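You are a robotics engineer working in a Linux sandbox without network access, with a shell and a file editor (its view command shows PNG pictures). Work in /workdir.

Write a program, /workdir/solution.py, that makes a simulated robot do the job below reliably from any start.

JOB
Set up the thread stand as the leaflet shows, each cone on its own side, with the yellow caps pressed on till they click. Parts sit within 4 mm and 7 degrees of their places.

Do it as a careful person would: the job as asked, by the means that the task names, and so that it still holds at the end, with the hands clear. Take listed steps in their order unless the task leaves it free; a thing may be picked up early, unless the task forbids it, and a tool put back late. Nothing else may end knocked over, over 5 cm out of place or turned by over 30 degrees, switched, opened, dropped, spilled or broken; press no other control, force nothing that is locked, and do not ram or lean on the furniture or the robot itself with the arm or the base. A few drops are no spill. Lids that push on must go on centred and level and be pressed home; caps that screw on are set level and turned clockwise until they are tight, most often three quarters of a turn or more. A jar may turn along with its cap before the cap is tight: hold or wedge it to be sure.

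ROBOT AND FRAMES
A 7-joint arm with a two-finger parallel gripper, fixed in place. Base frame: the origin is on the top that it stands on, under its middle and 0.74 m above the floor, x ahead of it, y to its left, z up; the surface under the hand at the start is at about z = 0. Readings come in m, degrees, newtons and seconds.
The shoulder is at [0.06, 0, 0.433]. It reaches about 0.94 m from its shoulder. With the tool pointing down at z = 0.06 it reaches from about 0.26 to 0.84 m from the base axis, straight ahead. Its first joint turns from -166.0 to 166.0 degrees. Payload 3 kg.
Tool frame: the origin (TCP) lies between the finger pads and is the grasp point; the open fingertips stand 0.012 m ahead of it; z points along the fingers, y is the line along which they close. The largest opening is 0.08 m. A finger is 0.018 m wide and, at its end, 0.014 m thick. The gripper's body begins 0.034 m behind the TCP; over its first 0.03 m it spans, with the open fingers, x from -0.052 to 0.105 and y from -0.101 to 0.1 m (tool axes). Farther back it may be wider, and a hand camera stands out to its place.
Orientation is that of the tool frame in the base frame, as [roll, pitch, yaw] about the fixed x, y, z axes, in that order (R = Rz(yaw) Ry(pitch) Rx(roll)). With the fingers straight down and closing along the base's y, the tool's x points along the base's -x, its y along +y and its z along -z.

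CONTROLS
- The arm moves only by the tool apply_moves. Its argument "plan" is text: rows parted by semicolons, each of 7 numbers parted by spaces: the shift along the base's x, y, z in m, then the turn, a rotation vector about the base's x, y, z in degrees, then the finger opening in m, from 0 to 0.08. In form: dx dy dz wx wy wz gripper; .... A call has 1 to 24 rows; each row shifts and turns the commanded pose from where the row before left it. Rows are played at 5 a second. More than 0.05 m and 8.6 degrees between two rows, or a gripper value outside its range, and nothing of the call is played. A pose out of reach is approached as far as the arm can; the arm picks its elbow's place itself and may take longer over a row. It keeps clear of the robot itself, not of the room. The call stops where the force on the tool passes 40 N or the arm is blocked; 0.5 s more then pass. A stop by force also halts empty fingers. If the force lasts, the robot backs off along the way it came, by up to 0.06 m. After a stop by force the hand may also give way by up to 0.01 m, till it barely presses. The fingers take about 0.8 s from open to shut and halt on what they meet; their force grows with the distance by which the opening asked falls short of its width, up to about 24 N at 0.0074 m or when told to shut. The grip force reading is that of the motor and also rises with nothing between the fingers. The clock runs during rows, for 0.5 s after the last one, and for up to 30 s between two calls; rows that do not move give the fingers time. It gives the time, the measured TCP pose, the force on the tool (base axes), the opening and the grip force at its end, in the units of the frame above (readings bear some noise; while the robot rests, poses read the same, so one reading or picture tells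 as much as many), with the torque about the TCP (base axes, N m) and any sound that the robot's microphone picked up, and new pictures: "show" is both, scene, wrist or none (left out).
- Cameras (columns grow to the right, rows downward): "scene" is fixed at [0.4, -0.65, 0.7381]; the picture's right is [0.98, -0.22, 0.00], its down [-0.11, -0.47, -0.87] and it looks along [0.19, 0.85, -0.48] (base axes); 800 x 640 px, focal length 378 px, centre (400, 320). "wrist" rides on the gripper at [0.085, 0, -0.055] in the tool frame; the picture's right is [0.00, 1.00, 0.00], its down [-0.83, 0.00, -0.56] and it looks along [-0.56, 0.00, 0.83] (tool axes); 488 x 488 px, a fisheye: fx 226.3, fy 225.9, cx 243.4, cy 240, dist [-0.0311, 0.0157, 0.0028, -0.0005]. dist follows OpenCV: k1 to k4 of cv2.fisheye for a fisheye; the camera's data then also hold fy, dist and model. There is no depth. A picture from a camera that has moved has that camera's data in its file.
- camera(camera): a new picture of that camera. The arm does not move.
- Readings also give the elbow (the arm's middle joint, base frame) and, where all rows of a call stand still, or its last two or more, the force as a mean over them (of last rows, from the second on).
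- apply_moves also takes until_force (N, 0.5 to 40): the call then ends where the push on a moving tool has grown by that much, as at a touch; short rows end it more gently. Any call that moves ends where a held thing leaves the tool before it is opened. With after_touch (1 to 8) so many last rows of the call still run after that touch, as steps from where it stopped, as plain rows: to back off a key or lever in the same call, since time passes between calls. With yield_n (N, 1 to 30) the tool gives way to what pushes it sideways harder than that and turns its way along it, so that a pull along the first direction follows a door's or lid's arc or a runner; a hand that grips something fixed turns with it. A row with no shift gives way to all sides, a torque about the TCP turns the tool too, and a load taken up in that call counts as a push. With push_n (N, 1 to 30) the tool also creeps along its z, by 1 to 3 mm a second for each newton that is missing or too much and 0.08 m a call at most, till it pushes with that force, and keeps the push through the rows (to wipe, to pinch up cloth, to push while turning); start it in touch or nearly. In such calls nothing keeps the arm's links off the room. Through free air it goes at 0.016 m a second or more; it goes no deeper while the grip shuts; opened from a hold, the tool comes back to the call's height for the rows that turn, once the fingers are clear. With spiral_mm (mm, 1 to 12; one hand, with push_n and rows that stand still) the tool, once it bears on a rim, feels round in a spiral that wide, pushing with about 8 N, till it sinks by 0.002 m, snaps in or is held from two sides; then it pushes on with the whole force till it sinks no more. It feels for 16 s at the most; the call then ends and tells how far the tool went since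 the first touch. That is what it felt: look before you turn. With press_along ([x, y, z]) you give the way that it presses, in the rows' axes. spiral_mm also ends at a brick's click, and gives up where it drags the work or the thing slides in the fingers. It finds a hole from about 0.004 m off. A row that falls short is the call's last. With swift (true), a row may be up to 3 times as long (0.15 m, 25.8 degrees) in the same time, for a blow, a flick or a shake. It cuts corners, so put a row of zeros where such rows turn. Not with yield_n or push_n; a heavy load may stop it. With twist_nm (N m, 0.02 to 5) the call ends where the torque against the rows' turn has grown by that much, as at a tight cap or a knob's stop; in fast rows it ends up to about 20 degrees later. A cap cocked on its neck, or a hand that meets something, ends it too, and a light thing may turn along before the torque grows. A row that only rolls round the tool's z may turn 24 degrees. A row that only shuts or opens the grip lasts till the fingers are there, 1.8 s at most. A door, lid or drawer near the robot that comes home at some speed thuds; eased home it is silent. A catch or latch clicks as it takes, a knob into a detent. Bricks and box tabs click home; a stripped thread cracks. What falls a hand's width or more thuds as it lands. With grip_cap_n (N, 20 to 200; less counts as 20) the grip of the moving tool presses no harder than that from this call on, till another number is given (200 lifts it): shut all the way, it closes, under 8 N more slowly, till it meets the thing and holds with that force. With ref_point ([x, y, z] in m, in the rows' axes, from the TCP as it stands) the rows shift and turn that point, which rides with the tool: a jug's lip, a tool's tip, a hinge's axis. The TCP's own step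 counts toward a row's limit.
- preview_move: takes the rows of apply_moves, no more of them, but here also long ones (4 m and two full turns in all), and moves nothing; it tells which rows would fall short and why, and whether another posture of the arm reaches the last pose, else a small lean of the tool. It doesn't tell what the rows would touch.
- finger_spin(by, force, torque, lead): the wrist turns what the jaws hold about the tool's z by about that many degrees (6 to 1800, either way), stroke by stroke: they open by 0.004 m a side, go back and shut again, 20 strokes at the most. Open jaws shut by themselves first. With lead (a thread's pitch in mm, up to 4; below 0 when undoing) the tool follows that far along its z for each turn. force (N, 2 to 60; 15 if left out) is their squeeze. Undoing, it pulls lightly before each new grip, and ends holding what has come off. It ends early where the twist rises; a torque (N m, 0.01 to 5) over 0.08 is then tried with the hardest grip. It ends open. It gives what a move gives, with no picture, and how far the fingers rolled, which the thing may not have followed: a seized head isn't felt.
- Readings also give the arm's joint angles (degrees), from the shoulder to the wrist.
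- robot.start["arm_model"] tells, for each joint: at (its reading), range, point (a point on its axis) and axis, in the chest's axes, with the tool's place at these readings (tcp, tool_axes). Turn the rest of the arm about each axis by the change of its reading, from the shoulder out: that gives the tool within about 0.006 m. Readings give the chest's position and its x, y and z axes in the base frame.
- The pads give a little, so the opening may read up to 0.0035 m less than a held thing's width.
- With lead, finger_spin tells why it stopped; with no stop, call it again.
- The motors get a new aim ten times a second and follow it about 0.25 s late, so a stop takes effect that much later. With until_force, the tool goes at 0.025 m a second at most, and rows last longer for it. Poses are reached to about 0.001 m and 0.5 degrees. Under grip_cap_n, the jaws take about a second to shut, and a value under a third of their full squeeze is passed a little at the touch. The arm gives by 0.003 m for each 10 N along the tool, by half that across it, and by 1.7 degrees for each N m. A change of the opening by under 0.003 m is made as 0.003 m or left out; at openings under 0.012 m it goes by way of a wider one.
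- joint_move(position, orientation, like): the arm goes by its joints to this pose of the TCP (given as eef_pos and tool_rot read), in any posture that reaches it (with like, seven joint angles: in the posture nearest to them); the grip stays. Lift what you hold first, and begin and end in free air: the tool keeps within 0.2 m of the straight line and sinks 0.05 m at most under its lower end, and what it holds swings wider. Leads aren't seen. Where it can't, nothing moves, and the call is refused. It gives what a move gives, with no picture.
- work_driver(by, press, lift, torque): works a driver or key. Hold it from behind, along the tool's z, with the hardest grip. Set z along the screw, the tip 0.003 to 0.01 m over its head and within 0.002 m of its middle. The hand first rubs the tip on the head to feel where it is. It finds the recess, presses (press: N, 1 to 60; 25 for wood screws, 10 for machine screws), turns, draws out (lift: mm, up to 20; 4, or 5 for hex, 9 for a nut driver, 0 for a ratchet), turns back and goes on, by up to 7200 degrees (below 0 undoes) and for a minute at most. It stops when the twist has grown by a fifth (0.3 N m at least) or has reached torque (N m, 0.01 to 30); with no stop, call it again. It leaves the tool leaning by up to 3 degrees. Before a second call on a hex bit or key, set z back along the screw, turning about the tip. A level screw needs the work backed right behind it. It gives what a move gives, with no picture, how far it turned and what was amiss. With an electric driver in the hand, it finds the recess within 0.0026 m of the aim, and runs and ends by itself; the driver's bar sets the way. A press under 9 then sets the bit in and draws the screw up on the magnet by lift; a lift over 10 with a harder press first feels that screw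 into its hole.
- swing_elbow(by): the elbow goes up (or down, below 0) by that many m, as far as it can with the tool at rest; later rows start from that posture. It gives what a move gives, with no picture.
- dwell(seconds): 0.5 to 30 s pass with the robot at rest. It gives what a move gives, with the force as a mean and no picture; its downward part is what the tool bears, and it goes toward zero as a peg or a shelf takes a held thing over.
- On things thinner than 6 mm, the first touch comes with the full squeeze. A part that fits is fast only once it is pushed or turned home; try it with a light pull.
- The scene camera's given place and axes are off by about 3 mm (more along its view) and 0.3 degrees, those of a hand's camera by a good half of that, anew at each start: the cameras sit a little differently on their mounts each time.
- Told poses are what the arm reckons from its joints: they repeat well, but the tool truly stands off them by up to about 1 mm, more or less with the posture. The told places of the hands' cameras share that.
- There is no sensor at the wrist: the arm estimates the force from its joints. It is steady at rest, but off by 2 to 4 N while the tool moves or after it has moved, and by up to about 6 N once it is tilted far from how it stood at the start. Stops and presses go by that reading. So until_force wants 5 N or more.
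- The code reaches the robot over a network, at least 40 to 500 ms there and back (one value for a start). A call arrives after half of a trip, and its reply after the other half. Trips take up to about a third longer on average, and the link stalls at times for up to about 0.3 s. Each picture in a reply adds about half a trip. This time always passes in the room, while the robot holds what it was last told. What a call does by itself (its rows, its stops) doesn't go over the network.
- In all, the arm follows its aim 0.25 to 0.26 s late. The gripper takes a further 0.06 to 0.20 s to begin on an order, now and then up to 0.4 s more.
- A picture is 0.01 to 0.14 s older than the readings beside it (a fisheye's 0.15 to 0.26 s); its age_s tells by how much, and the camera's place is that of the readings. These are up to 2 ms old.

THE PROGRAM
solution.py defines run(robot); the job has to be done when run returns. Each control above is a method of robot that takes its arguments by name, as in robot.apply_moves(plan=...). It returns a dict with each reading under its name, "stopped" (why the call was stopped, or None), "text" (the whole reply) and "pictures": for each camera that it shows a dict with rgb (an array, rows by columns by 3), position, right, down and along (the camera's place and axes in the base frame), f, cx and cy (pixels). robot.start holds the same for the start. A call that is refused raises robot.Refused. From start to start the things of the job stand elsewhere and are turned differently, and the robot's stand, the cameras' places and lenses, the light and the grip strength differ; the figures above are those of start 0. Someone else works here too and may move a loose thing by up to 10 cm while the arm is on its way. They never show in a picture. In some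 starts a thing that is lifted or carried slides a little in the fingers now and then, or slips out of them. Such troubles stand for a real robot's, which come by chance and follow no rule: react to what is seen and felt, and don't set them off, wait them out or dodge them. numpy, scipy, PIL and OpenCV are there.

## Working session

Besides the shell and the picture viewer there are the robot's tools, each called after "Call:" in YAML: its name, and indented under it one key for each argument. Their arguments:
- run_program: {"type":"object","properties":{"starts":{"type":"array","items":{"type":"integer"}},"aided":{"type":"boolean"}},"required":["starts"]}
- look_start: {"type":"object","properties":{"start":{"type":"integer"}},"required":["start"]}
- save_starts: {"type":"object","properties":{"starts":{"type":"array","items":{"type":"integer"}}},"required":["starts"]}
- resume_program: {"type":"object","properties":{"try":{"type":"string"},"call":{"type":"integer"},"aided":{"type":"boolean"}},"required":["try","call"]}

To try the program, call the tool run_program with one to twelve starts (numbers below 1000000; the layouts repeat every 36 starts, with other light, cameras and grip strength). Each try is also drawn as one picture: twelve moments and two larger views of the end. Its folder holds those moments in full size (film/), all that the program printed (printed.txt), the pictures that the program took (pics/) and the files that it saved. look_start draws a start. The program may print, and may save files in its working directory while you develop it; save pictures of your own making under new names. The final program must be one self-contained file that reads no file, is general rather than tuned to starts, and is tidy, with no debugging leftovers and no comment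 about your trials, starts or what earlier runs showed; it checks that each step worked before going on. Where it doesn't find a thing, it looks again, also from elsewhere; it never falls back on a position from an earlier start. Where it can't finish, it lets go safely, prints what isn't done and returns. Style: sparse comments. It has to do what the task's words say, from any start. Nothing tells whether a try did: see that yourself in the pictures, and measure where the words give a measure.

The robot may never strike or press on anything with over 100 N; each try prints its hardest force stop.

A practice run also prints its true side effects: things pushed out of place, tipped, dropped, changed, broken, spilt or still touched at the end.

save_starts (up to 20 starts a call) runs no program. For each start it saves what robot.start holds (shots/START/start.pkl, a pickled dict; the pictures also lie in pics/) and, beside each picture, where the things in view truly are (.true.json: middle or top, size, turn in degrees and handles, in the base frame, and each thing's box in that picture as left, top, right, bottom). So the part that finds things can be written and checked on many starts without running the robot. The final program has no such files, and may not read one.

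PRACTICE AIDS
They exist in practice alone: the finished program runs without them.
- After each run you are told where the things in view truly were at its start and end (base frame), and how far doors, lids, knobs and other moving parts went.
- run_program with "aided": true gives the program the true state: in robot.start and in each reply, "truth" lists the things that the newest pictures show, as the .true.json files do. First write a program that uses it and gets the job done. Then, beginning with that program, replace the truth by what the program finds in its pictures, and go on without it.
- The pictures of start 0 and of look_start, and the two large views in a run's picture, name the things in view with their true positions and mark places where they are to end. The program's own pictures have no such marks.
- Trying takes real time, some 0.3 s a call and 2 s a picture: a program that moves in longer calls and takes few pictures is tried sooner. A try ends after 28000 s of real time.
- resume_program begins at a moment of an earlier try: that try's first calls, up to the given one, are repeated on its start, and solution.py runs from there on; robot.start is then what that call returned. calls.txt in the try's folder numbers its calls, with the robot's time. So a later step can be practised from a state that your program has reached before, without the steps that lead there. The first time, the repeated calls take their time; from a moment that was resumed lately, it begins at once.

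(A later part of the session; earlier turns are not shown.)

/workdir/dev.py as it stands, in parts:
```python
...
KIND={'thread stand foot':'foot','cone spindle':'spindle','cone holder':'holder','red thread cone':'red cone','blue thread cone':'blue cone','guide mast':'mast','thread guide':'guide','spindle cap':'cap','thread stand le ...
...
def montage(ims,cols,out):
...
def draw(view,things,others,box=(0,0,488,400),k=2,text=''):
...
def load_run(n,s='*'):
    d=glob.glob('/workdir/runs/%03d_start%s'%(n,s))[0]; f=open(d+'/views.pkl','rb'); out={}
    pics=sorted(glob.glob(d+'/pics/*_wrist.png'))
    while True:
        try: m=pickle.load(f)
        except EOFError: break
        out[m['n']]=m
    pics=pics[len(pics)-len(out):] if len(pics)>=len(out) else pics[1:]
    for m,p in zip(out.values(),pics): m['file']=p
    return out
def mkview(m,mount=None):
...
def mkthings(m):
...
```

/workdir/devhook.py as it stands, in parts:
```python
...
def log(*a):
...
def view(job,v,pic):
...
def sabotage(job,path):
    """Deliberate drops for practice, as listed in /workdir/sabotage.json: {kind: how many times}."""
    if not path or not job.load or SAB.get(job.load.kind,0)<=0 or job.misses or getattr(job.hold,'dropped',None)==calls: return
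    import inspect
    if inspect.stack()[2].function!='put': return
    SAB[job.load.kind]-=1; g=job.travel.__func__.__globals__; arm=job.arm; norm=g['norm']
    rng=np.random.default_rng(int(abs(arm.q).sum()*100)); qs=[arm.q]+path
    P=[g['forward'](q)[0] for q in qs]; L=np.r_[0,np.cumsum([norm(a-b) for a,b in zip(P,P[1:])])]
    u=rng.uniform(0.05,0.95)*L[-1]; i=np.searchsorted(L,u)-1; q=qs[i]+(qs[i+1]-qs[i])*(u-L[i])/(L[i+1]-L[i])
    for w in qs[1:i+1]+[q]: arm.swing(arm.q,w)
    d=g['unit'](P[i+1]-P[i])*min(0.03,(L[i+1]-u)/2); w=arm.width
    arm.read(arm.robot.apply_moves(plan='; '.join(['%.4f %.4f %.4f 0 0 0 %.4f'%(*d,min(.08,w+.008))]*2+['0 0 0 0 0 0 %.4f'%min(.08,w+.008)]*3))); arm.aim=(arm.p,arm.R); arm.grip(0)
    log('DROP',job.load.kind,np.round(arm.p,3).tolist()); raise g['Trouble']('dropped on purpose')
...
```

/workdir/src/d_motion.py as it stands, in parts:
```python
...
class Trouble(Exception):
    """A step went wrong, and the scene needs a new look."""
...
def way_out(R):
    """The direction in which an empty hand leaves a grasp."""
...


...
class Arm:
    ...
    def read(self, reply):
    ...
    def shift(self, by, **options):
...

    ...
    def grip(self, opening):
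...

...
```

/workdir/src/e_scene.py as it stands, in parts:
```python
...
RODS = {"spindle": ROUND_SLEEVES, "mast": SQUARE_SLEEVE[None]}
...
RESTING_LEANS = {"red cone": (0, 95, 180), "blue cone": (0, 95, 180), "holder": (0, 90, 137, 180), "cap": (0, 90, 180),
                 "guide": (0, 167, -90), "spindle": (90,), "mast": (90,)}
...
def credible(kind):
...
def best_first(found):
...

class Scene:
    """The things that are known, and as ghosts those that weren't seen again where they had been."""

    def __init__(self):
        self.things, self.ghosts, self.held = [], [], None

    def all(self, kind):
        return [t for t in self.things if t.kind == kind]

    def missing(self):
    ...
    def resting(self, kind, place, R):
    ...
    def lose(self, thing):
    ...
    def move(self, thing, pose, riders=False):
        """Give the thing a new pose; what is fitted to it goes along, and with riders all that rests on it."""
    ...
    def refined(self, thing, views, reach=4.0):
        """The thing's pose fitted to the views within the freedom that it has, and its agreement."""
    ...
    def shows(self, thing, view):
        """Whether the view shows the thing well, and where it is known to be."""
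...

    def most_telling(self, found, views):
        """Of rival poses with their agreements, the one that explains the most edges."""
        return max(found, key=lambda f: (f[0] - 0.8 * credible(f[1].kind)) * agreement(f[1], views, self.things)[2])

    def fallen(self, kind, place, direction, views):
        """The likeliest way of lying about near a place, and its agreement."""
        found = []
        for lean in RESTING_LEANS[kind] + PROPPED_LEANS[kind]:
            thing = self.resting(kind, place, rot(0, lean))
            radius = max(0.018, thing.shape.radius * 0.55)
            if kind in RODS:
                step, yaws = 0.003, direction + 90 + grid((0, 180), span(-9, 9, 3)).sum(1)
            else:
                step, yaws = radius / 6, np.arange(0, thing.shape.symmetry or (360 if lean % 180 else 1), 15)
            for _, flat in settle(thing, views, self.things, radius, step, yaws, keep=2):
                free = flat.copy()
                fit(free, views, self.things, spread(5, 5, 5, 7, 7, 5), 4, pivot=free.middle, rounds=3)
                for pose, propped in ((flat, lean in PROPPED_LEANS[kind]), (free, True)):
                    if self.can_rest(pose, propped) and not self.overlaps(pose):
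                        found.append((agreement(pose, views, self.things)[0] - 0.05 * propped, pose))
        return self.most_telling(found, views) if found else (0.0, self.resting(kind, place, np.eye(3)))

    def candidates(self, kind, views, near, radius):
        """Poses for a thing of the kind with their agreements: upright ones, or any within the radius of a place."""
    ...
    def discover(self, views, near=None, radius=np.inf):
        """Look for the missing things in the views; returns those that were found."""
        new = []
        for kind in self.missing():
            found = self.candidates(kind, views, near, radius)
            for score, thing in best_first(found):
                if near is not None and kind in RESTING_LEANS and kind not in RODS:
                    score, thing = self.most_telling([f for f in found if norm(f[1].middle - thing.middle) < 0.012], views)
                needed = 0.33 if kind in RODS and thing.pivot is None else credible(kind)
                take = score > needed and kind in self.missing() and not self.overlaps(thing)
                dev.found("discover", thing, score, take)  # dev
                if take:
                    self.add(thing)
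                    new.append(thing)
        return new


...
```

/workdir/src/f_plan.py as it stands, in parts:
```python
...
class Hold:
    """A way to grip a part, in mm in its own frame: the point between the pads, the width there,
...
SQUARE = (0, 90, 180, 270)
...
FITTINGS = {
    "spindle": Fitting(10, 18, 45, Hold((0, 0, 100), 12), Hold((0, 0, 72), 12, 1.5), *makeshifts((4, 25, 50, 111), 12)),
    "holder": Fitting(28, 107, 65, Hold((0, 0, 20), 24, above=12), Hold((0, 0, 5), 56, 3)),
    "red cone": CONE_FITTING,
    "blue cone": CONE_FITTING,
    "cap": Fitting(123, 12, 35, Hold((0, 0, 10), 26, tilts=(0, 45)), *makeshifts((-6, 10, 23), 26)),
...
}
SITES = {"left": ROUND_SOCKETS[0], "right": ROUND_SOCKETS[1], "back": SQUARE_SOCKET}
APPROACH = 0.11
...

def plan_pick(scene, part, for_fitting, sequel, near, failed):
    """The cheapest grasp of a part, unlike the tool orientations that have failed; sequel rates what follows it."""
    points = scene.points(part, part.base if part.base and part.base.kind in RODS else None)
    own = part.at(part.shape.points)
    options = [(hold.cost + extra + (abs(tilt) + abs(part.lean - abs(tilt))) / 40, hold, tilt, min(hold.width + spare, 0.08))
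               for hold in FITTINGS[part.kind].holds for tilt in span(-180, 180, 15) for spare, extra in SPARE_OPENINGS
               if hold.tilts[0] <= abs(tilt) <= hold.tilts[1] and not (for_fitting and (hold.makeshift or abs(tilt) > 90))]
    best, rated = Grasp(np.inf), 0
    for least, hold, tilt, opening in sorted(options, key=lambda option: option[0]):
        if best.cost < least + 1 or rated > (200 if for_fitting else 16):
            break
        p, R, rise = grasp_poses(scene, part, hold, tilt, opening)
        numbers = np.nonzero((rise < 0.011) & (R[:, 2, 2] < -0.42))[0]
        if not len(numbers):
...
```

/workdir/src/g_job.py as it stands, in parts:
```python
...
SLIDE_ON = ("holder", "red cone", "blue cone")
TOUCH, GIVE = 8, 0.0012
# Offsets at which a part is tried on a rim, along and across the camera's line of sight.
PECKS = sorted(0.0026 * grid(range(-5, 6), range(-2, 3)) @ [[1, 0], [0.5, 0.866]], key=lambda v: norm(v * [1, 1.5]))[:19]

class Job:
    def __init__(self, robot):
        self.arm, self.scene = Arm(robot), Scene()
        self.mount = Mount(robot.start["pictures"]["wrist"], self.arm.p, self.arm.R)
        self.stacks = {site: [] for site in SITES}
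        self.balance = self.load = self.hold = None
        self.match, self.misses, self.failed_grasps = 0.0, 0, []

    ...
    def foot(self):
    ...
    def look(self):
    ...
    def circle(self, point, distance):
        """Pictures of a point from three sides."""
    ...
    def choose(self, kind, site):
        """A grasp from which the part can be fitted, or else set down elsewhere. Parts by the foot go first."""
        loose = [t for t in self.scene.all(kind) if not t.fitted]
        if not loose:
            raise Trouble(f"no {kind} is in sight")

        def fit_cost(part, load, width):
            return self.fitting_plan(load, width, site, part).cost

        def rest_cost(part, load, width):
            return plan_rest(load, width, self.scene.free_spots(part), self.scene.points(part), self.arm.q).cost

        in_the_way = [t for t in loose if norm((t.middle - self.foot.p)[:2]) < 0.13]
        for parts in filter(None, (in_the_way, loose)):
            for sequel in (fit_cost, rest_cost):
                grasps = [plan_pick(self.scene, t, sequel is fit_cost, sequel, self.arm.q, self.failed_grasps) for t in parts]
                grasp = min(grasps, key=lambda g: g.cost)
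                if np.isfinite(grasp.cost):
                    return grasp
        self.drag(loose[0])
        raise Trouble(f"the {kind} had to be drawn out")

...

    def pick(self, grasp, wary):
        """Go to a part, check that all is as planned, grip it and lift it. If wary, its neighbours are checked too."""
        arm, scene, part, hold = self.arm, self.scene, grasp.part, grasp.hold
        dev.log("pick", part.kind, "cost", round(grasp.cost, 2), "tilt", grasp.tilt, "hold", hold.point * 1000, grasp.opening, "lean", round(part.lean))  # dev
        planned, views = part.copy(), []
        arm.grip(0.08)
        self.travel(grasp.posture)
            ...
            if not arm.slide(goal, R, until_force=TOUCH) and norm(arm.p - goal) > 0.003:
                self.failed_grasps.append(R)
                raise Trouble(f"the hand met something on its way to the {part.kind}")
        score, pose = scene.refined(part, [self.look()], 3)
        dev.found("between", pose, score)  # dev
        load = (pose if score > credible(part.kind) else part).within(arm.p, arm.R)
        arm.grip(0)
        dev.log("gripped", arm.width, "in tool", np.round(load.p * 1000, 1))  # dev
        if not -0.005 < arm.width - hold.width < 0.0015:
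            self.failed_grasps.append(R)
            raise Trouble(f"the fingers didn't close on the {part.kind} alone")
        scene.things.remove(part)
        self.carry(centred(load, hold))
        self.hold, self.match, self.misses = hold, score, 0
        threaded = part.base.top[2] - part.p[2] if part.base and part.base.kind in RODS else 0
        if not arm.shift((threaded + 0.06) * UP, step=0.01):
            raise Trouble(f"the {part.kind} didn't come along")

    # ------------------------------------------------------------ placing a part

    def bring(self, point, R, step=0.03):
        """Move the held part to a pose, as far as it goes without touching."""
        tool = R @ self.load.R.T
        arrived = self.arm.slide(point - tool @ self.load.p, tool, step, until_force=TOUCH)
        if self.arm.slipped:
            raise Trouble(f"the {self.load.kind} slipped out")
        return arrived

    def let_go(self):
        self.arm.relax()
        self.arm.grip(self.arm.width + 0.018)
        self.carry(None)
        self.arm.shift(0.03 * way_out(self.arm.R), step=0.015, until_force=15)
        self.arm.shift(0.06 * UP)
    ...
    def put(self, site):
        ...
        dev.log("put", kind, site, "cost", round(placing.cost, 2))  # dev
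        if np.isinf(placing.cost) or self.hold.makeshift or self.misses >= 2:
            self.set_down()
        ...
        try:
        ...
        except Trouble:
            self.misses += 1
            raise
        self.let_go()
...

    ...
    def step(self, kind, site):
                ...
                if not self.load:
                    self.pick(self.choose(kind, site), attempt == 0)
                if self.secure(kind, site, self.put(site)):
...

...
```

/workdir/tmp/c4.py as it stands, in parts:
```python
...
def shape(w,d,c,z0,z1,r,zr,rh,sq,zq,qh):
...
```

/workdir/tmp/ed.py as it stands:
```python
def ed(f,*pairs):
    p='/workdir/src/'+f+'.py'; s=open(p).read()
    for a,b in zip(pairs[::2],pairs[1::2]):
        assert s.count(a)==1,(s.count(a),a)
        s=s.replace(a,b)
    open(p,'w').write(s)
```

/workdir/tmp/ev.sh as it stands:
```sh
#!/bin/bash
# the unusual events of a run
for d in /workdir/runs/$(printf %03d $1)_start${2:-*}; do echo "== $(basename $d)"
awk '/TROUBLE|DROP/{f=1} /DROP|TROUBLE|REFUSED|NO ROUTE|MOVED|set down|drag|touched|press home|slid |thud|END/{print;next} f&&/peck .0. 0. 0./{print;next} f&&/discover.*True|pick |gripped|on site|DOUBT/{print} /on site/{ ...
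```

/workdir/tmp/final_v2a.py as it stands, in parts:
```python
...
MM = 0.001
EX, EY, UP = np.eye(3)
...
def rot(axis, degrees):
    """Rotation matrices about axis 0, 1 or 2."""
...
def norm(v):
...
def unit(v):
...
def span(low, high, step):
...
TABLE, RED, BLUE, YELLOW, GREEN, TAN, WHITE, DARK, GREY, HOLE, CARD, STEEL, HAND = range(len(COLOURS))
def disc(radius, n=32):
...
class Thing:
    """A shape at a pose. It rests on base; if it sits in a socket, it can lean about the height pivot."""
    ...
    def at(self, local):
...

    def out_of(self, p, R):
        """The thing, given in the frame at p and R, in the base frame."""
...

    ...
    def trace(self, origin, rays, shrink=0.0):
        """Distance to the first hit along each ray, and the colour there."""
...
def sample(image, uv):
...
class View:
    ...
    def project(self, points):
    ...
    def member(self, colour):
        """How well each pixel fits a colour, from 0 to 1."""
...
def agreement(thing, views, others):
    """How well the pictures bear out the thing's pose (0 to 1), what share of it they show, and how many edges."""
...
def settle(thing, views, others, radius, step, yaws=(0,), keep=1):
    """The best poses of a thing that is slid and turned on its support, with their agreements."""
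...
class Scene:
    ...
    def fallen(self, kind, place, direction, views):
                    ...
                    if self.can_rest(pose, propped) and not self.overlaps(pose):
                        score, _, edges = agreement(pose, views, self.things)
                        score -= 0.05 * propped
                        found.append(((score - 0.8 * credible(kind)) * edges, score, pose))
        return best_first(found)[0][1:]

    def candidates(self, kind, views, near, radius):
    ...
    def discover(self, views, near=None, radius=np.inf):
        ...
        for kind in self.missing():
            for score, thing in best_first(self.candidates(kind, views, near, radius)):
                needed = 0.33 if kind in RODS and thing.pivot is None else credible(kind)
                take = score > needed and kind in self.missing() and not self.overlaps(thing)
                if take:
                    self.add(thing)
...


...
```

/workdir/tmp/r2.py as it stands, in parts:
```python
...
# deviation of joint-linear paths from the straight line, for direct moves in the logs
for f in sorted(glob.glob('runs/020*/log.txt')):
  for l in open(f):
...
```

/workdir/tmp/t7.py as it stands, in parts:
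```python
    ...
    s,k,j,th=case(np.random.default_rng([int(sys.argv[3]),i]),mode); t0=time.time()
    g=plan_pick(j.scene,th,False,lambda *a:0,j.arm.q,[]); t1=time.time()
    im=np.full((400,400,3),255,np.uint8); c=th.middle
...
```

View /workdir/tmp/o.png

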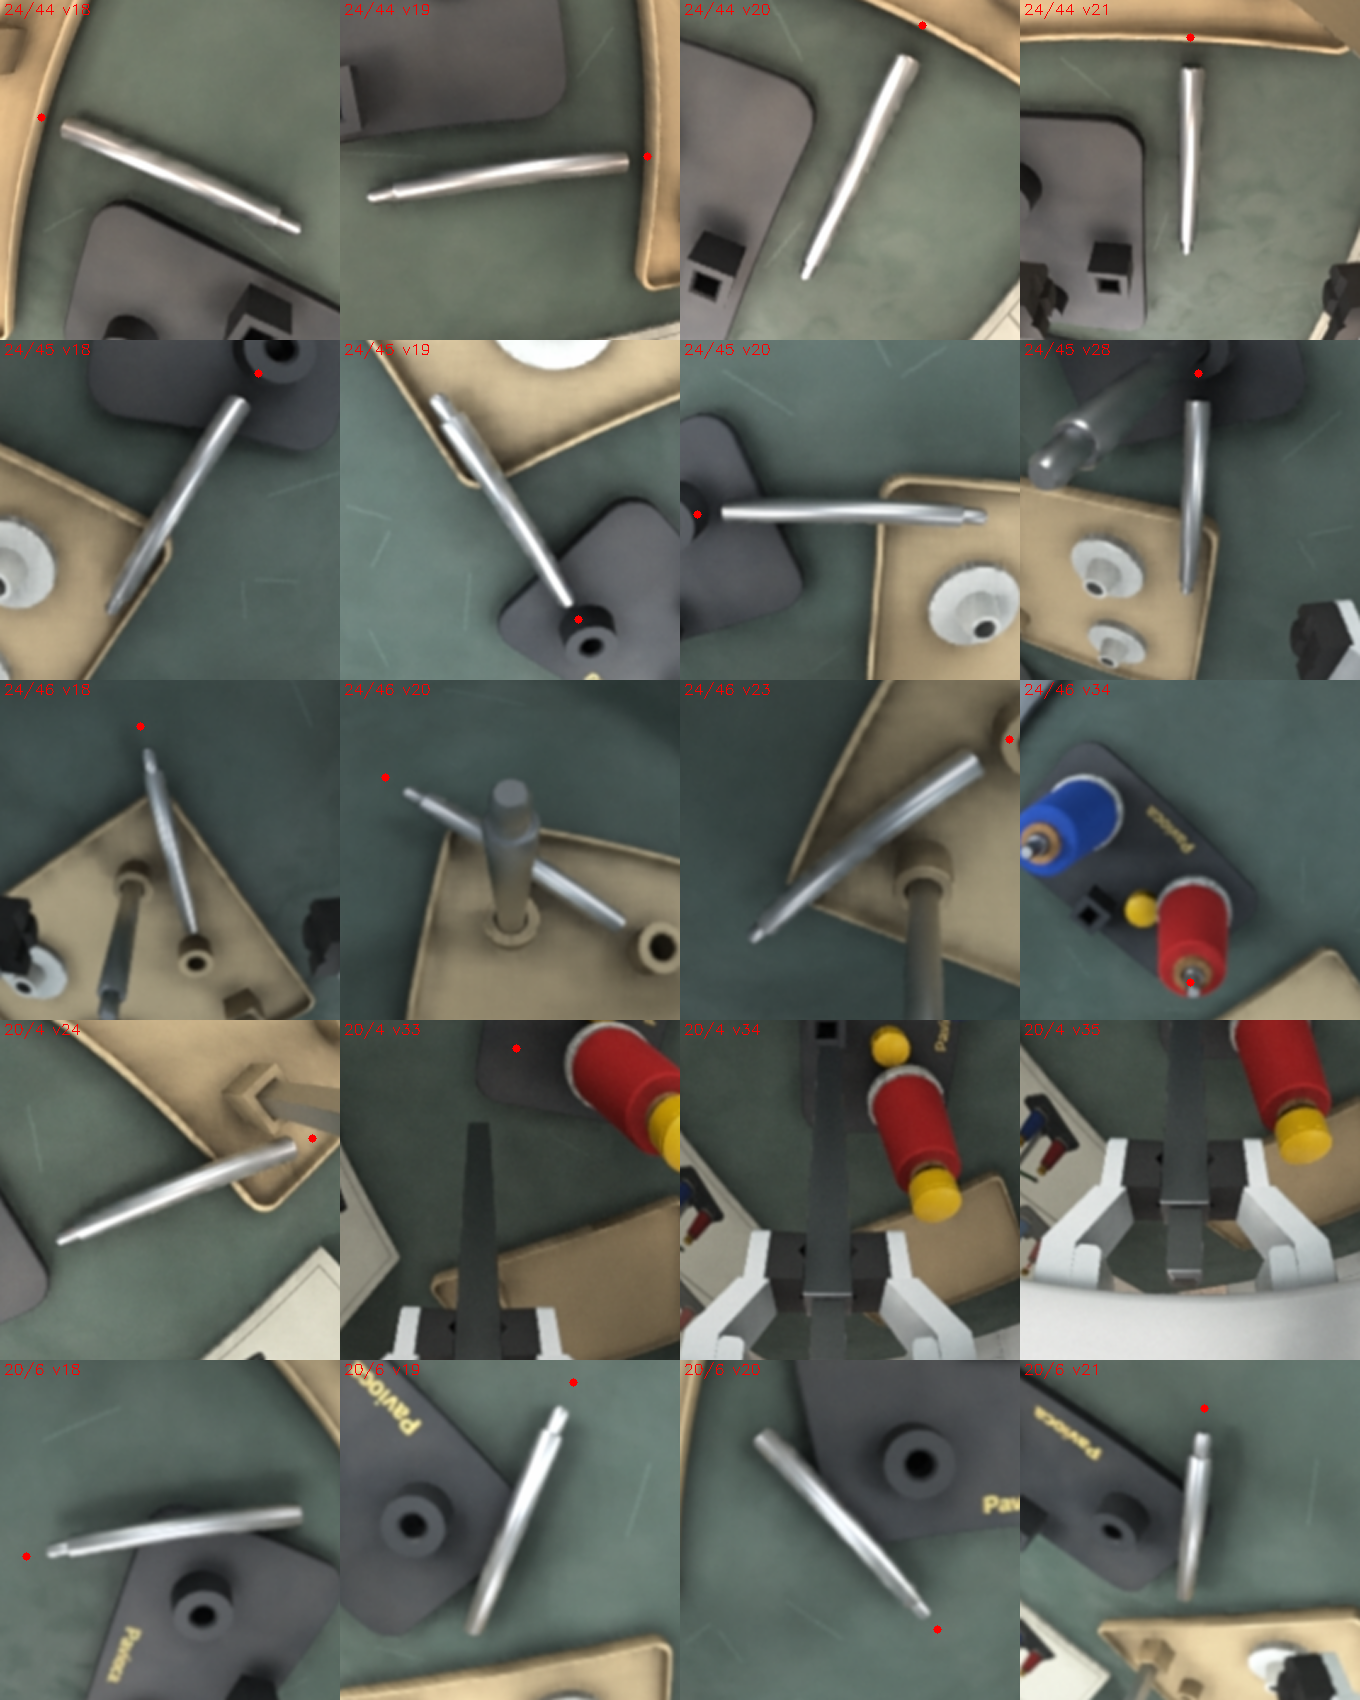

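```bash
cd /workdir && cat > tmp/v3.py <<'E'
exec(open('dev.py').read())
def tip_sign(rod, view):
    """Above zero as far as the view shows a narrower piece at the rod's top end rather than at its foot."""
    axis = rod.R[:, 2]
    across = MM * span(-7, 7, 0.5)[:, None] * unit(np.cross(axis, rod.middle - view.origin))
    tip = rod.shape.height - rod.shape.solids[0].corners[:, 2].max()

    def profile(end, inward, start, stop, scale):
        uv = view.project(end + span(start, stop, 0.001)[:, None, None] * inward + scale * across)
        return np.log(sample(view.rgb, uv).mean(0) + 20)

    def narrowing(end, inward):
        body = profile(end, inward, tip + 0.004, tip + 0.01, 1)
        same, narrow = (abs(profile(end, inward, 0.003, tip - 0.003, scale) - body).mean() for scale in (1, 2 / 3))
        return (same - narrow) / (same + narrow + 0.05)

    return narrowing(rod.top, -axis) - narrowing(rod.p, axis)
ims=[]; 
for d in sorted(glob.glob('runs/019*')+glob.glob('runs/020*')+glob.glob('runs/024*')):
    run,s=int(d[5:8]),d.split('start')[1]; M=load_run(run,s); groups={}
    for n,m in M.items():
        for rod in [t for t in mkthings(m) if t.kind in RODS and t.lean>55]:
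            tr=[x for x in m['truth'] if KIND[x['name']]==rod.kind and norm(rod.middle-x['centre'])<.01]
            if not tr or norm(rod.middle-m['p'])>0.3: continue
            v=mkview(m)
            if not v.shows(v.project(np.array([rod.p,rod.top]))).all(): continue
            key=(rod.kind,tuple(tr[0]['centre'])); g=groups.setdefault(key,[])
            ref=g[0][2].R[:,2] if g else rod.R[:,2]
            g.append((n,v,rod,tip_sign(rod,v)*np.sign(ref@rod.R[:,2])))
    for key,g in groups.items():
        print(run,s,key[0],[(x[0],round(float(x[3]),2)) for x in g][:12])
        tot=sum(x[3] for x in g); n,v,rod,_=g[0]; u=v.project(rod.middle); x,y=np.clip(u-110,0,268).astype(int)
        im=draw(v,[],[],box=(x,y,x+220,y+220),k=1.4,text='%d/%s v%d'%(run,s,n))
        tip=(v.project(rod.at([0,0,rod.shape.height+.012 if tot>0 else -.012]))-[x,y])*1.4; cv2.circle(im,tuple(int(a) for a in tip),4,(0,0,255),-1); ims.append(im)
montage(ims,4,'tmp/o.png')
E
python3 tmp/v3.py
```

```text
19 4 spindle [(23, 0.8), (24, 0.5), (25, 0.78), (26, 0.89), (27, 0.77), (28, 0.77)]
19 6 spindle [(18, 0.12), (19, 0.43), (20, 0.24), (21, 0.86), (22, 0.83), (23, 0.44)]
19 6 mast [(126, 0.19), (127, 0.79), (128, 0.77), (129, 0.84), (130, 0.69), (131, 0.5), (132, 0.37), (133, 0.68), (134, -0.1), (135, 0.05), (136, 0.97), (137, 0.72)]
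20 4 spindle [(23, 0.05), (24, -0.26), (25, -0.36), (26, 0.37), (27, 0.42), (29, 0.43), (30, -0.38), (31, 0.06), (32, -0.04), (33, 0.06), (34, -0.14), (35, 0.11)]
20 6 spindle [(18, 0.41), (19, 0.58), (20, 0.24), (21, 0.48), (22, 0.44), (23, 0.5)]
24 44 spindle [(18, -0.22), (19, 0.09), (20, -0.1), (21, -0.26), (22, 0.02), (23, -0.04)]
24 45 spindle [(18, -0.43), (19, -0.73), (20, -0.29), (21, -0.21), (22, -0.33)]
24 45 spindle [(24, -0.02), (25, -0.16), (26, -0.22), (27, -0.4), (28, -0.19), (29, 0.13), (30, 0.26)]
24 46 spindle [(18, 0.39), (19, 0.39), (20, 0.2), (21, -0.13), (22, -0.13), (23, -0.01), (24, -0.28)]
24 46 spindle [(34, -0.04), (35, 0.06), (36, -0.09)]
24 46 spindle [(41, 0.03), (42, -0.03), (43, 0.01), (49, -0.04), (50, 0.04), (51, -0.03), (57, -0.01), (58, 0.07), (59, 0.01), (63, -0.12), (64, 0.07), (65, 0.1)]
```

View /workdir/tmp/o.png

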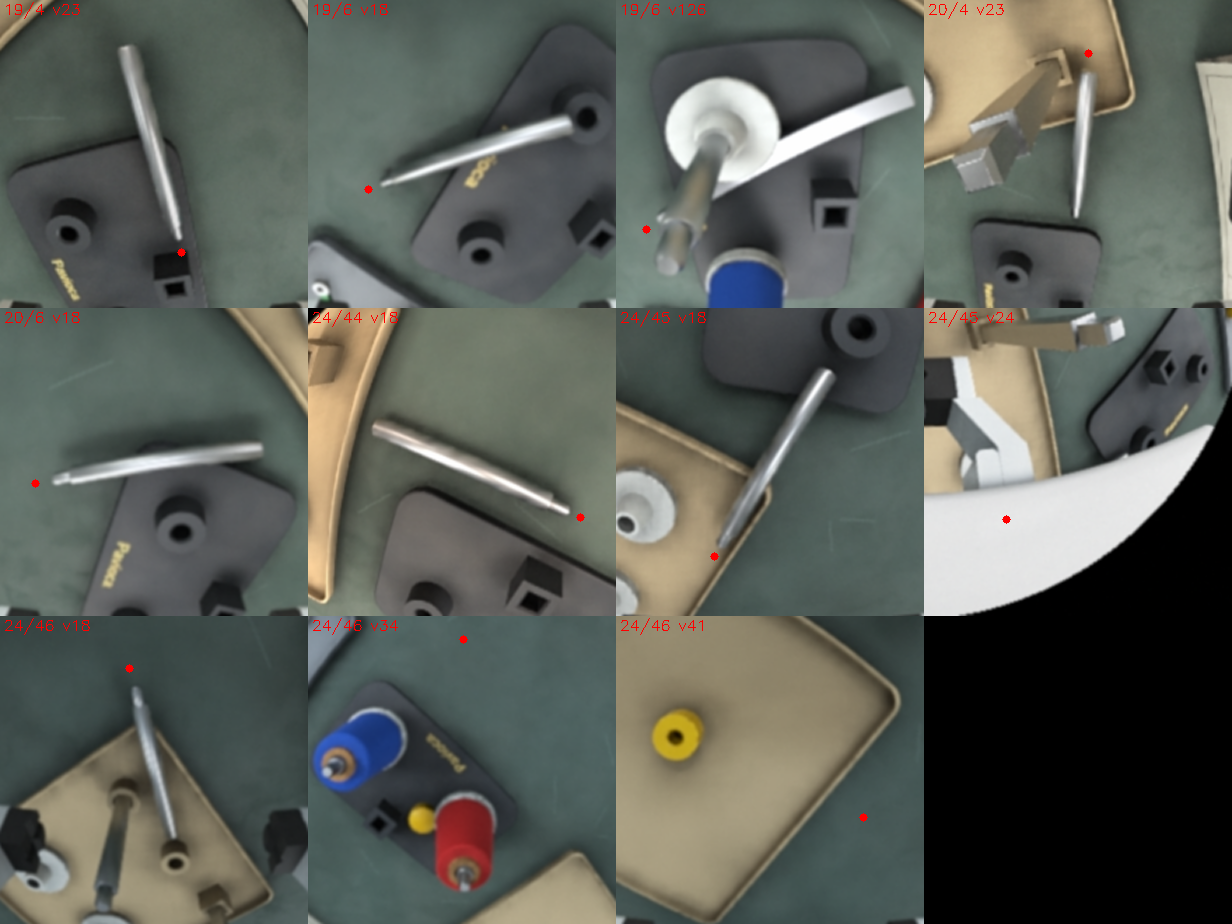

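```bash
cd /workdir && ls runs/024_start46/pics | wc -l && ls runs/024_start46/pics | sed -n '1,3p;58,64p;$p' && python3 - <<'E'
s=open('tmp/v3.py').read()
a=s.index('def tip_sign'); b=s.index('ims=[]')
new='''def tip_sign(rod, view):
    """Above zero as far as the view shows the narrow tip at the rod's top end rather than at its foot."""
    across = MM * span(-10, 10, 0.5)[:, None] * unit(np.cross(rod.R[:, 2], rod.middle - view.origin))

    def narrowing(end):
        uv = view.project(end + MM * np.arange(-8, 45)[:, None, None] * unit(rod.middle - end) + across)
        strip = sample(view.rgb, uv)
        contrast = np.minimum(*(norm(strip - side.mean(1, keepdims=True)) for side in (strip[:, :3], strip[:, -3:])))
        peak = contrast.max(1)
        if not view.shows(uv).all() or np.isfinite(view.hand.trace(view.origin, unit(end - view.origin)[None], -8 * MM)[0]):
            return 0.0
        first = (peak[:17] > 0.4 * np.median(peak[10:30])).argmax()
        tip, body = (contrast[first:][rows].sum() / peak[first:][rows].sum() for rows in (slice(2, 10), slice(20, 28)))
        return np.clip(0.85 - tip / body, -0.2, 0.2)

    return narrowing(rod.top) - narrowing(rod.p)
'''
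open('tmp/v3.py','w').write(s[:a]+new+s[b:].replace("for n,m in M.items():","for n,m in M.items():\n        if run==24 and s=='46' and n>30: continue"))
E
python3 tmp/v3.py
```

```text
646
000_scene.json
000_scene.png
000_wrist.json
1000_wrist.png
1003_wrist.json
1003_wrist.png
1004_wrist.json
1004_wrist.png
1008_wrist.json
1008_wrist.png
998_wrist.png
19 4 spindle [(23, 0.33), (24, 0.19), (25, 0.08), (26, 0.17), (27, 0.28), (28, -0.2)]
19 6 spindle [(18, -0.07), (19, 0.0), (20, -0.04), (21, 0.05), (22, 0.16), (23, 0.16)]
19 6 mast [(126, 0.13), (127, 0.33), (128, 0.31), (129, 0.34), (130, 0.28), (131, 0.1), (132, -0.02), (133, 0.33), (134, 0.18), (135, 0.2), (136, 0.29), (137, 0.19)]
20 4 spindle [(23, -0.04), (24, -0.22), (25, -0.03), (26, 0.04), (27, 0.01), (29, 0.03), (30, -0.16), (31, 0.1), (32, 0.0), (33, 0.24), (34, -0.34), (35, 0.03)]
20 6 spindle [(18, -0.16), (19, 0.32), (20, -0.02), (21, 0.29), (22, 0.19), (23, 0.11)]
24 44 spindle [(18, 0.06), (19, 0.07), (20, -0.37), (21, -0.27), (22, -0.17), (23, -0.2)]
24 45 spindle [(18, 0.04), (19, 0.09), (20, 0.17), (21, 0.0), (22, 0.0)]
24 45 spindle [(24, 0.0), (25, -0.09), (26, -0.05), (27, -0.05), (28, -0.28), (29, -0.4), (30, 0.16)]
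24 46 spindle [(18, 0.38), (19, -0.07), (20, 0.08), (21, -0.07), (22, -0.07), (23, -0.22), (24, -0.09)]
```

```bash
cd /workdir && python3 - <<'E'
exec(open('/workdir/tmp/ed.py').read())
s=open('dev.py').read()
s=s.replace("pics=sorted(glob.glob(d+'/pics/*_wrist.png'))","pics=sorted(glob.glob(d+'/pics/*_wrist.png'),key=lambda f:int(os.path.basename(f).split('_')[0]))")
open('dev.py','w').write(s)
ed('f_plan','''SITES = {"left"''','''END_HOLDS = {"spindle": (Hold((0, 0, 119), 8, above=117), Hold((0, 0, -2), 12)),
             "mast": (Hold((0, 0, 166), 8, 0, SQUARE, above=162), Hold((0, 0, -2), 12, 0, SQUARE))}
SITES = {"left"''','''def plan_pick(scene, part, for_fitting, sequel, near, failed):''','''def plan_pick(scene, part, holds, for_fitting, sequel, near, failed):''',
'''for hold in FITTINGS[part.kind].holds for tilt''','''for hold in holds for tilt''')
ed('g_job','''                grasps = [plan_pick(self.scene, t, sequel is fit_cost, sequel, self.arm.q, self.failed_grasps) for t in parts]
''','''                grasps = [plan_pick(self.scene, t, FITTINGS[kind].holds, sequel is fit_cost, sequel, self.arm.q,
                                    self.failed_grasps) for t in parts]
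''','''    def pick(self, grasp, wary):
        """Go to a part, check that all is as planned, grip it and lift it. If wary, its neighbours are checked too."""
''','''    def reach(self, grasp, wary):
        """Put the open fingers round a part, checking that it is where it was; if wary, its neighbours too."""
''','''                raise Trouble(f"the hand met something on its way to the {part.kind}")
        score, pose = scene.refined(part, [self.look()], 3)
''','''                raise Trouble(f"the hand met something on its way to the {part.kind}")

    def feel_end(self, rod):
        """Tell a fallen rod's tip from its foot by the width of one end; tells whether an end can be reached."""
        arm = self.arm
        grasp = plan_pick(self.scene, rod, END_HOLDS[rod.kind], False, lambda *_: 0, arm.q, self.failed_grasps)
        if np.isinf(grasp.cost):
            return False
        self.reach(grasp, False)
        arm.grip(0)
        width = arm.width
        dev.log("end", width, "expected", grasp.hold.width)  # dev
        arm.grip(grasp.opening)
        arm.shift(APPROACH * way_out(arm.R), until_force=15)
        if not 0.004 < width < 0.0135:
            self.scene.lose(rod)
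            raise Trouble(f"the {rod.kind}'s end isn't where it seemed")
        if (width > TIP_LIMIT) != (grasp.hold.width > TIP_LIMIT):
            rod.p, rod.R = rod.top, rod.R @ rot(0, 180)
        return True

    def pick(self, kind, site, wary):
        """Take up a part of that kind."""
        grasp, right_way_up = self.choose(kind, site), True
        if kind in RODS and grasp.part.pivot is None:
            right_way_up = self.feel_end(grasp.part)
            grasp = self.choose(kind, site)
        arm, scene, part, hold = self.arm, self.scene, grasp.part, grasp.hold
        self.reach(grasp, wary)
        score, pose = scene.refined(part, [self.look()], 3)
''','''            self.failed_grasps.append(R)
            raise Trouble(f"the fingers didn't close''','''            self.failed_grasps.append(arm.R)
            raise Trouble(f"the fingers didn't close''',
'''        self.hold, self.match, self.misses = hold, score, 0
''','''        self.hold, self.match = hold, score
        self.tries = 2 if right_way_up and not hold.makeshift else 0
''','''        if np.isinf(placing.cost) or self.hold.makeshift or self.misses >= 2:''','''        if np.isinf(placing.cost) or not self.tries:''',
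'''            self.misses += 1
''','''            self.tries -= 1
''','''self.match, self.misses, self.failed_grasps = 0.0, 0, []''','''self.match, self.tries, self.failed_grasps = 0.0, 0, []''',
'''self.pick(self.choose(kind, site), attempt == 0)''','''self.pick(kind, site, attempt == 0)''',
'''TOUCH, GIVE = 8, 0.0012
''','''TOUCH, GIVE = 8, 0.0012
TIP_LIMIT = 0.0093
''')
s=open('devhook.py').read().replace("or job.misses or","or job.tries<2 or"); open('devhook.py','w').write(s)
s=open('tmp/t7.py').read().replace("plan_pick(j.scene,th,False","plan_pick(j.scene,th,FITTINGS[th.kind].holds,False"); open('tmp/t7.py','w').write(s)
E
grep -n -E "c(387|393) " runs/024_start46/log.txt | cut -c1-120; tmp/ev.sh 24 46 | sed -n '43,200p' | grep -v -E "peck|won't go on|gripped|set down" | head -50
```

```text
619: 815.8 c387 -- view 114 tcp [ 0.426 -0.     0.242] cpu 108
620: 815.8 c387    follow leaflet 0.88 err  -0.1   0.8  -1.0 yaw  0.2 lean 0.0/0 
621: 815.8 c387    follow cone tray 0.72 err  -0.5   0.5  -0.1 yaw -0.0 lean 0.0/0 
622: 815.8 c387    follow foot 0.57 err   1.0  -0.8   0.7 yaw -0.2 lean 0.0/0 
623: 815.8 c387    follow guide 0.60 err   0.1   0.5  -0.5 yaw  0.1 lean 0.0/0 
624: 815.8 c387    discover cap 0.89 err   0.2   0.3  -0.6 lean 0.0/180 True
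625: 815.8 c387 travel 1 [ -2.  -8.   2. 162.   1.  26.  80.] [ 49.  30. -53. 160.  88.  24.  -7.]
630: 829.9 c393 -- view 117 tcp [ 0.365 -0.062  0.124] cpu 110
631: 829.9 c393    follow cone tray 0.71 err   0.5   0.2  -0.1 yaw -0.1 lean 0.0/0 
632: 829.9 c393    follow guide 0.56 err   0.1   0.3  -0.5 yaw -0.1 lean 0.0/0 
633: 829.9 c393    discover cap 0.91 err   0.3   0.3  -0.6 lean 0.0/180 True
634: 829.9 c393    discover cap 0.91 err   0.3   0.3  -0.6 lean 0.0/180 False
635: 829.9 c393 pick cap cost 1.44 tilt -15.0 hold [ 0.  0. 10.] 0.05 lean 0
 829.9 c393 pick cap cost 1.44 tilt -15.0 hold [ 0. 0. 10.] 0.05 lean 0
 856.8 c406 DROP cap [0.505, 0.182, 0.218]
 878.5 c418 on site cap 0.03 err -8.1 37.4 112.8 lean 0.3/0 0.3
 878.5 c418 discover cap 0.73 err 0.3 0.6 -0.5 lean 180.0/180 True
 895.9 c426 follow foot 0.47 err -0.1 0.3 0.7 yaw 0.1 lean 0.0/0 DOUBT
 895.9 c426 discover cap 0.77 err -0.1 1.1 -0.5 lean 180.0/180 True
 895.9 c426 pick cap cost 25.33 tilt -135.0 hold [ 0. 0. -6.] 0.05 lean 180
 948.4 c447 TROUBLE the cap needs another grip [0.624 0.331 0.112]
 968.7 c459 discover cap 0.73 err -0.6 0.6 0.6 lean 90.0/90 True
 987.0 c468 discover cap 0.76 err -0.7 0.9 0.6 lean 90.0/90 True
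 987.0 c468 pick cap cost 5.88 tilt -45.0 hold [ 0. 0. 10.] 0.05 lean 90
1019.5 c483 slid cap 0.53 err 0.1 1.3 2.3 lean 8.8/179
1022.6 c485 slid cap 0.56 err -0.1 0.9 2.4 lean 6.2/171
1248.4 c644 TROUBLE the cap needs another grip [0.633 0.324 0.109]
1268.7 c656 discover cap 0.86 err 0.3 0.4 0.2 lean 0.0/180 True
1282.4 c663 discover cap 0.90 err 0.1 0.5 0.2 lean 0.0/180 True
1282.4 c663 pick cap cost 0.31 tilt 0.0 hold [ 0. 0. 10.] 0.05 lean 0
1418.9 c754 follow spindle 0.16 err 0.3 -0.6 -0.3 lean 0.3/0 DOUBT
1534.7 c834 TROUBLE the cap needs another grip [0.641 0.319 0.107]
1553.5 c846 discover cap 0.85 err -0.1 0.2 0.2 lean 0.0/180 True
1569.5 c854 discover cap 0.90 err -0.1 0.6 0.2 lean 0.0/180 True
1569.5 c854 pick cap cost 0.23 tilt 0.0 hold [ 0. 0. 10.] 0.05 lean 0
1703.6 c944 follow holder 0.40 err -0.5 1.1 0.4 lean 1.1/0 DOUBT
1823.1 c1025 TROUBLE the cap needs another grip [0.64 0.32 0.107]
1842.0 c1037 discover cap 0.86 err -0.1 0.3 0.2 lean 0.0/180 True
1858.3 c1045 discover cap 0.91 err -0.3 0.3 0.2 lean 0.0/180 True
1858.3 c1045 pick cap cost 0.24 tilt 0.0 hold [ 0. 0. 10.] 0.05 lean 0
1986.3 c1132 drag cap 8.3 [0.492 0.148 0.042] [0.045 0. 0. ]
2002.1 c1138 touched [-0.3 0.1 0.1] [-0.7 1.2 1.4]
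2006.3 c1140 dragged [45.3 -0.4 -2.4] [-0.5 1.6 0.6]
2007.7 c1141 TROUBLE the cap had to be drawn out [0.537 0.148 0.1 ]
2029.5 c1154 follow cap 0.03 err -22.3 2.6 -4.3 lean 0.0/85 DOUBT
2029.5 c1154 discover cap 0.74 err 0.2 0.4 0.2 lean 180.0/180 True
2029.5 c1154 discover cap 0.69 err -1.2 -0.1 -0.3 lean 25.0/85 True
2052.7 c1163 discover cap 0.86 err -0.1 0.2 0.2 lean 180.0/180 True
2069.0 c1171 discover cap 0.62 err -1.1 -0.0 -0.3 lean 25.0/85 True
2069.0 c1171 pick cap cost 6.76 tilt 15.0 hold [ 0. 0. 23.] 0.05 lean 25
2084.0 c1177 follow cap 0.38 err -0.6 1.7 -0.3 lean 25.0/85 DOUBT
2084.0 c1177 TROUBLE the cap isn't where it was [0.52 0.158 0.085]
2104.9 c1189 discover cap 0.70 err -0.8 0.1 -0.3 lean 25.0/85 True
2104.9 c1189 pick cap cost 7.67 tilt 30.0 hold [ 0. 0. 23.] 0.05 lean 25
2122.0 c1194 TROUBLE the cap isn't where it was [0.523 0.153 0.085]
2142.6 c1206 pick cap cost 7.44 tilt 30.0 hold [ 0. 0. 23.] 0.05 lean 25
2156.5 c1211 TROUBLE the cap isn't where it was [0.521 0.154 0.084]
2176.9 c1223 pick cap cost 8.22 tilt 30.0 hold [ 0. 0. 23.] 0.05 lean 25
2190.9 c1228 follow cap 0.42 err -2.8 0.7 -0.3 lean 25.0/85 DOUBT
2190.9 c1228 TROUBLE the cap isn't where it was [0.517 0.155 0.081]
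2211.3 c1240 discover cap 0.67 err -0.9 0.7 -0.3 lean 25.0/85 True
2211.3 c1240 pick cap cost 18.85 tilt -135.0 hold [ 0. 0. -6.] 0.05 lean 180
2253.6 c1258 TROUBLE the cap needs another grip [0.624 0.33 0.113]
```

```bash
cd /workdir && cat > tmp/v4.py <<'E'
exec(open('dev.py').read())
M=load_run(24,46); ims=[]
for ns in ((115,116,117),):
    views=[mkview(M[n]) for n in ns]; m=M[ns[-1]]
    sc=Scene(); sc.things=mkthings(m); tr=[x for x in m['truth'] if x['name']=='spindle cap' and x['tilt']>100][0]; c=np.array(tr['centre'])
    sc.things=[t for t in sc.things if norm(t.middle-c)>.01]
    old=Scene.most_telling
    def mt(self,found,views):
        for s,p in found:
            a=agreement(p,views,self.things); print('lean %.0f score %.2f edges %.0f ev %.1f'%(p.lean,s,a[2],(s-.336)*a[2]),np.round((p.middle-c)*1000,1))
        return old(self,found,views)
    Scene.most_telling=mt
    sc.fallen('cap',c,0,views)
    for lean in (0,180):
        t=settle(sc.resting('cap',c,rot(0,lean)),views,sc.things,.018,.003)[0][1]
        for v in views:
            x,y=(v.project(c)-30).astype(int); ims.append(draw(v,[t],sc.things,box=(x,y,x+60,y+60),k=6))
montage(ims,3,'tmp/o.png')
E
python3 tmp/v4.py
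```

```text
lean 0 score 0.87 edges 401 ev 215.4 [ 0.3  0.3 -0.6]
lean 90 score 0.45 edges 271 ev 29.5 [0.8 0.6 3.8]
lean 90 score 0.44 edges 275 ev 28.2 [0.7 0.5 3.8]
lean 180 score 0.78 edges 483 ev 214.7 [ 0.3  0.3 -0.6]
```

View /workdir/tmp/o.png

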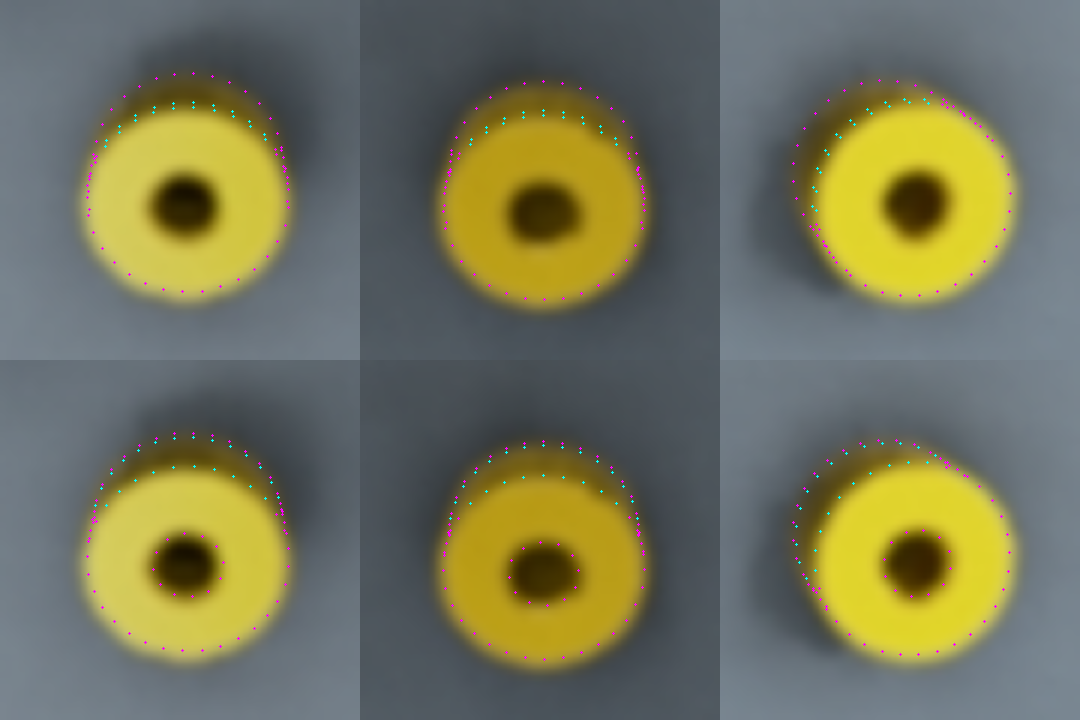

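```bash
cd /workdir && python3 - <<'E'
exec(open('/workdir/tmp/ed.py').read())
ed('e_scene','''class Scene:
''','''def hole_down(cap, views):
    """The cap's pose, turned over if the views show its hole at the other end."""
    votes = 0.0
    for pose, sign in ((cap, -1), (cap.turned_over(), 1)):
        for view in views:
            facing = pose.R[:, 2] @ unit(pose.p - view.origin)
            hole, ring = (view.project(pose.at(disc(radius) @ [EX, EY])) for radius in (0.002, 0.0085))
            if facing > 0.2 and view.shows(ring).all():
                light = view.features[2]
                darker = np.median(sample(light, ring)) - np.percentile(sample(light, hole), 25)
                votes += sign * facing * sample(view.member(YELLOW), ring).mean() ** 2 * (min(darker, 0.7) - 0.3)
    dev.log("   hole votes", round(votes, 2))  # dev
    return cap.turned_over() if votes > 0 else cap


class Scene:
''','''            found = self.candidates(kind, views, near, radius)
            for score, thing in best_first(found):
                if near is not None and kind in RESTING_LEANS and kind not in RODS:
                    score, thing = self.most_telling([f for f in found if norm(f[1].middle - thing.middle) < 0.012], views)
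                needed''','''            for score, thing in best_first(self.candidates(kind, views, near, radius)):
                if kind == "cap" and near is not None:
                    thing = hole_down(thing, views)
                needed''','''    def most_telling(self, found, views):
        """Of rival poses with their agreements, the one that explains the most edges."""
        return max(found, key=lambda f: (f[0] - 0.8 * credible(f[1].kind)) * agreement(f[1], views, self.things)[2])

    def fallen(self, kind, place, direction, views):
        """The likeliest way of lying about near a place, and its agreement."""
        found = []
''','''    def fallen(self, kind, place, direction, views):
        """The way of lying about near a place that explains the most edges, and its agreement."""
        found = [(-np.inf, 0.0, self.resting(kind, place, np.eye(3)))]
''','''                        found.append((agreement(pose, views, self.things)[0] - 0.05 * propped, pose))
        return self.most_telling(found, views) if found else (0.0, self.resting(kind, place, np.eye(3)))
''','''                        score, _, edges = agreement(pose, views, self.things)
                        score -= 0.05 * propped
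                        found.append(((score - 0.8 * credible(kind)) * edges, score, pose))
        return best_first(found)[0][1:]
''')
ed('b_shapes','''    def out_of(self, p, R):''','''    def turned_over(self):
        return Thing(self.kind, self.top, self.R @ rot(0, 180))

    def out_of(self, p, R):''')
ed('g_job','''            rod.p, rod.R = rod.top, rod.R @ rot(0, 180)
''','''            self.scene.move(rod, rod.turned_over())
''')
E
cat > tmp/v5.py <<'E'
exec(open('dev.py').read())
votes=[]; dev.log=lambda *a: votes.append(a[1])
ims=[]; res={}
for d in sorted(glob.glob('runs/020*')+glob.glob('runs/024*')):
    run,s=int(d[5:8]),d.split('start')[1]; M=load_run(run,s); groups={}
    for n,m in M.items():
        if m['load']: continue
        for cap in [t for t in mkthings(m) if t.kind=='cap' and not t.fitted]:
            tr=[x for x in m['truth'] if KIND[x['name']]=='cap' and norm(cap.middle-x['centre'])<.004]
            if not tr or norm((cap.middle-m['p'])[:2])>0.1 or m['p'][2]>.2: continue
            v=mkview(m); tilt=tr[0]['tilt']
            if 30<tilt<150:
                if not 60<cap.lean<120: continue
                g=groups.setdefault(tuple(tr[0]['centre']),[]); ref=g[0][2].R[:,2] if g else cap.R[:,2]
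                hole_down(cap,[v]); g.append((n,v,cap,votes[-1]*np.sign(ref@cap.R[:,2])))
            elif not 30<cap.lean<150:
                hole_down(cap if cap.lean<90 else cap.turned_over(),[v]); res.setdefault(tilt>90,[]).append(votes[-1])
    for g in groups.values():
        print(run,s,[(x[0],round(float(x[3]),2)) for x in g][:9]); tot=sum(x[3] for x in g[:3])
        for n,v,cap,_ in g[:3]:
            cap=g[0][2] if tot<=0 else g[0][2].turned_over()
            x,y=np.clip(v.project(cap.middle)-35,0,418).astype(int); im=draw(v,[],[],box=(x,y,x+70,y+70),k=2.8,text='%d/%s v%d'%(run,s,n))
            cv2.circle(im,tuple(int(a) for a in (v.project(cap.at([0,0,-.012]))-[x,y])*2.8),3,(0,0,255),-1); ims.append(im)
for k,v in res.items(): print('flipped' if k else 'upright',len(v),np.percentile(v,[0,2,10,50,90,98,100]))
montage(ims,6,'tmp/o.png')
E
python3 tmp/v5.py
```

```text
20 4 [(170, 0.0), (171, 0.0), (172, -0.04), (173, -0.16), (174, -0.24), (175, -0.32)]
20 6 [(130, -0.1), (131, -0.18), (132, -0.23)]
20 8 [(115, 0.08), (116, -0.08), (117, -0.32)]
24 44 [(93, 0.04), (94, 0.0), (106, 0.0), (107, -0.07), (108, -0.11)]
24 45 [(82, 0.01), (83, 0.0), (84, -0.05), (85, -0.08), (86, -0.13), (87, -0.22)]
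24 46 [(135, 0.0), (136, 0.0), (137, 0.02), (138, -0.0), (139, -0.0), (140, -0.0)]
24 46 [(246, 0.0), (247, 0.0), (248, -0.03), (249, -0.0), (250, -0.0), (251, -0.0)]
upright 145 [-0.36 -0.32 -0.3  -0.25 -0.08  0.    0.05]
flipped 81 [-0.01  0.06  0.21  0.37  0.39  0.4   0.4 ]
```

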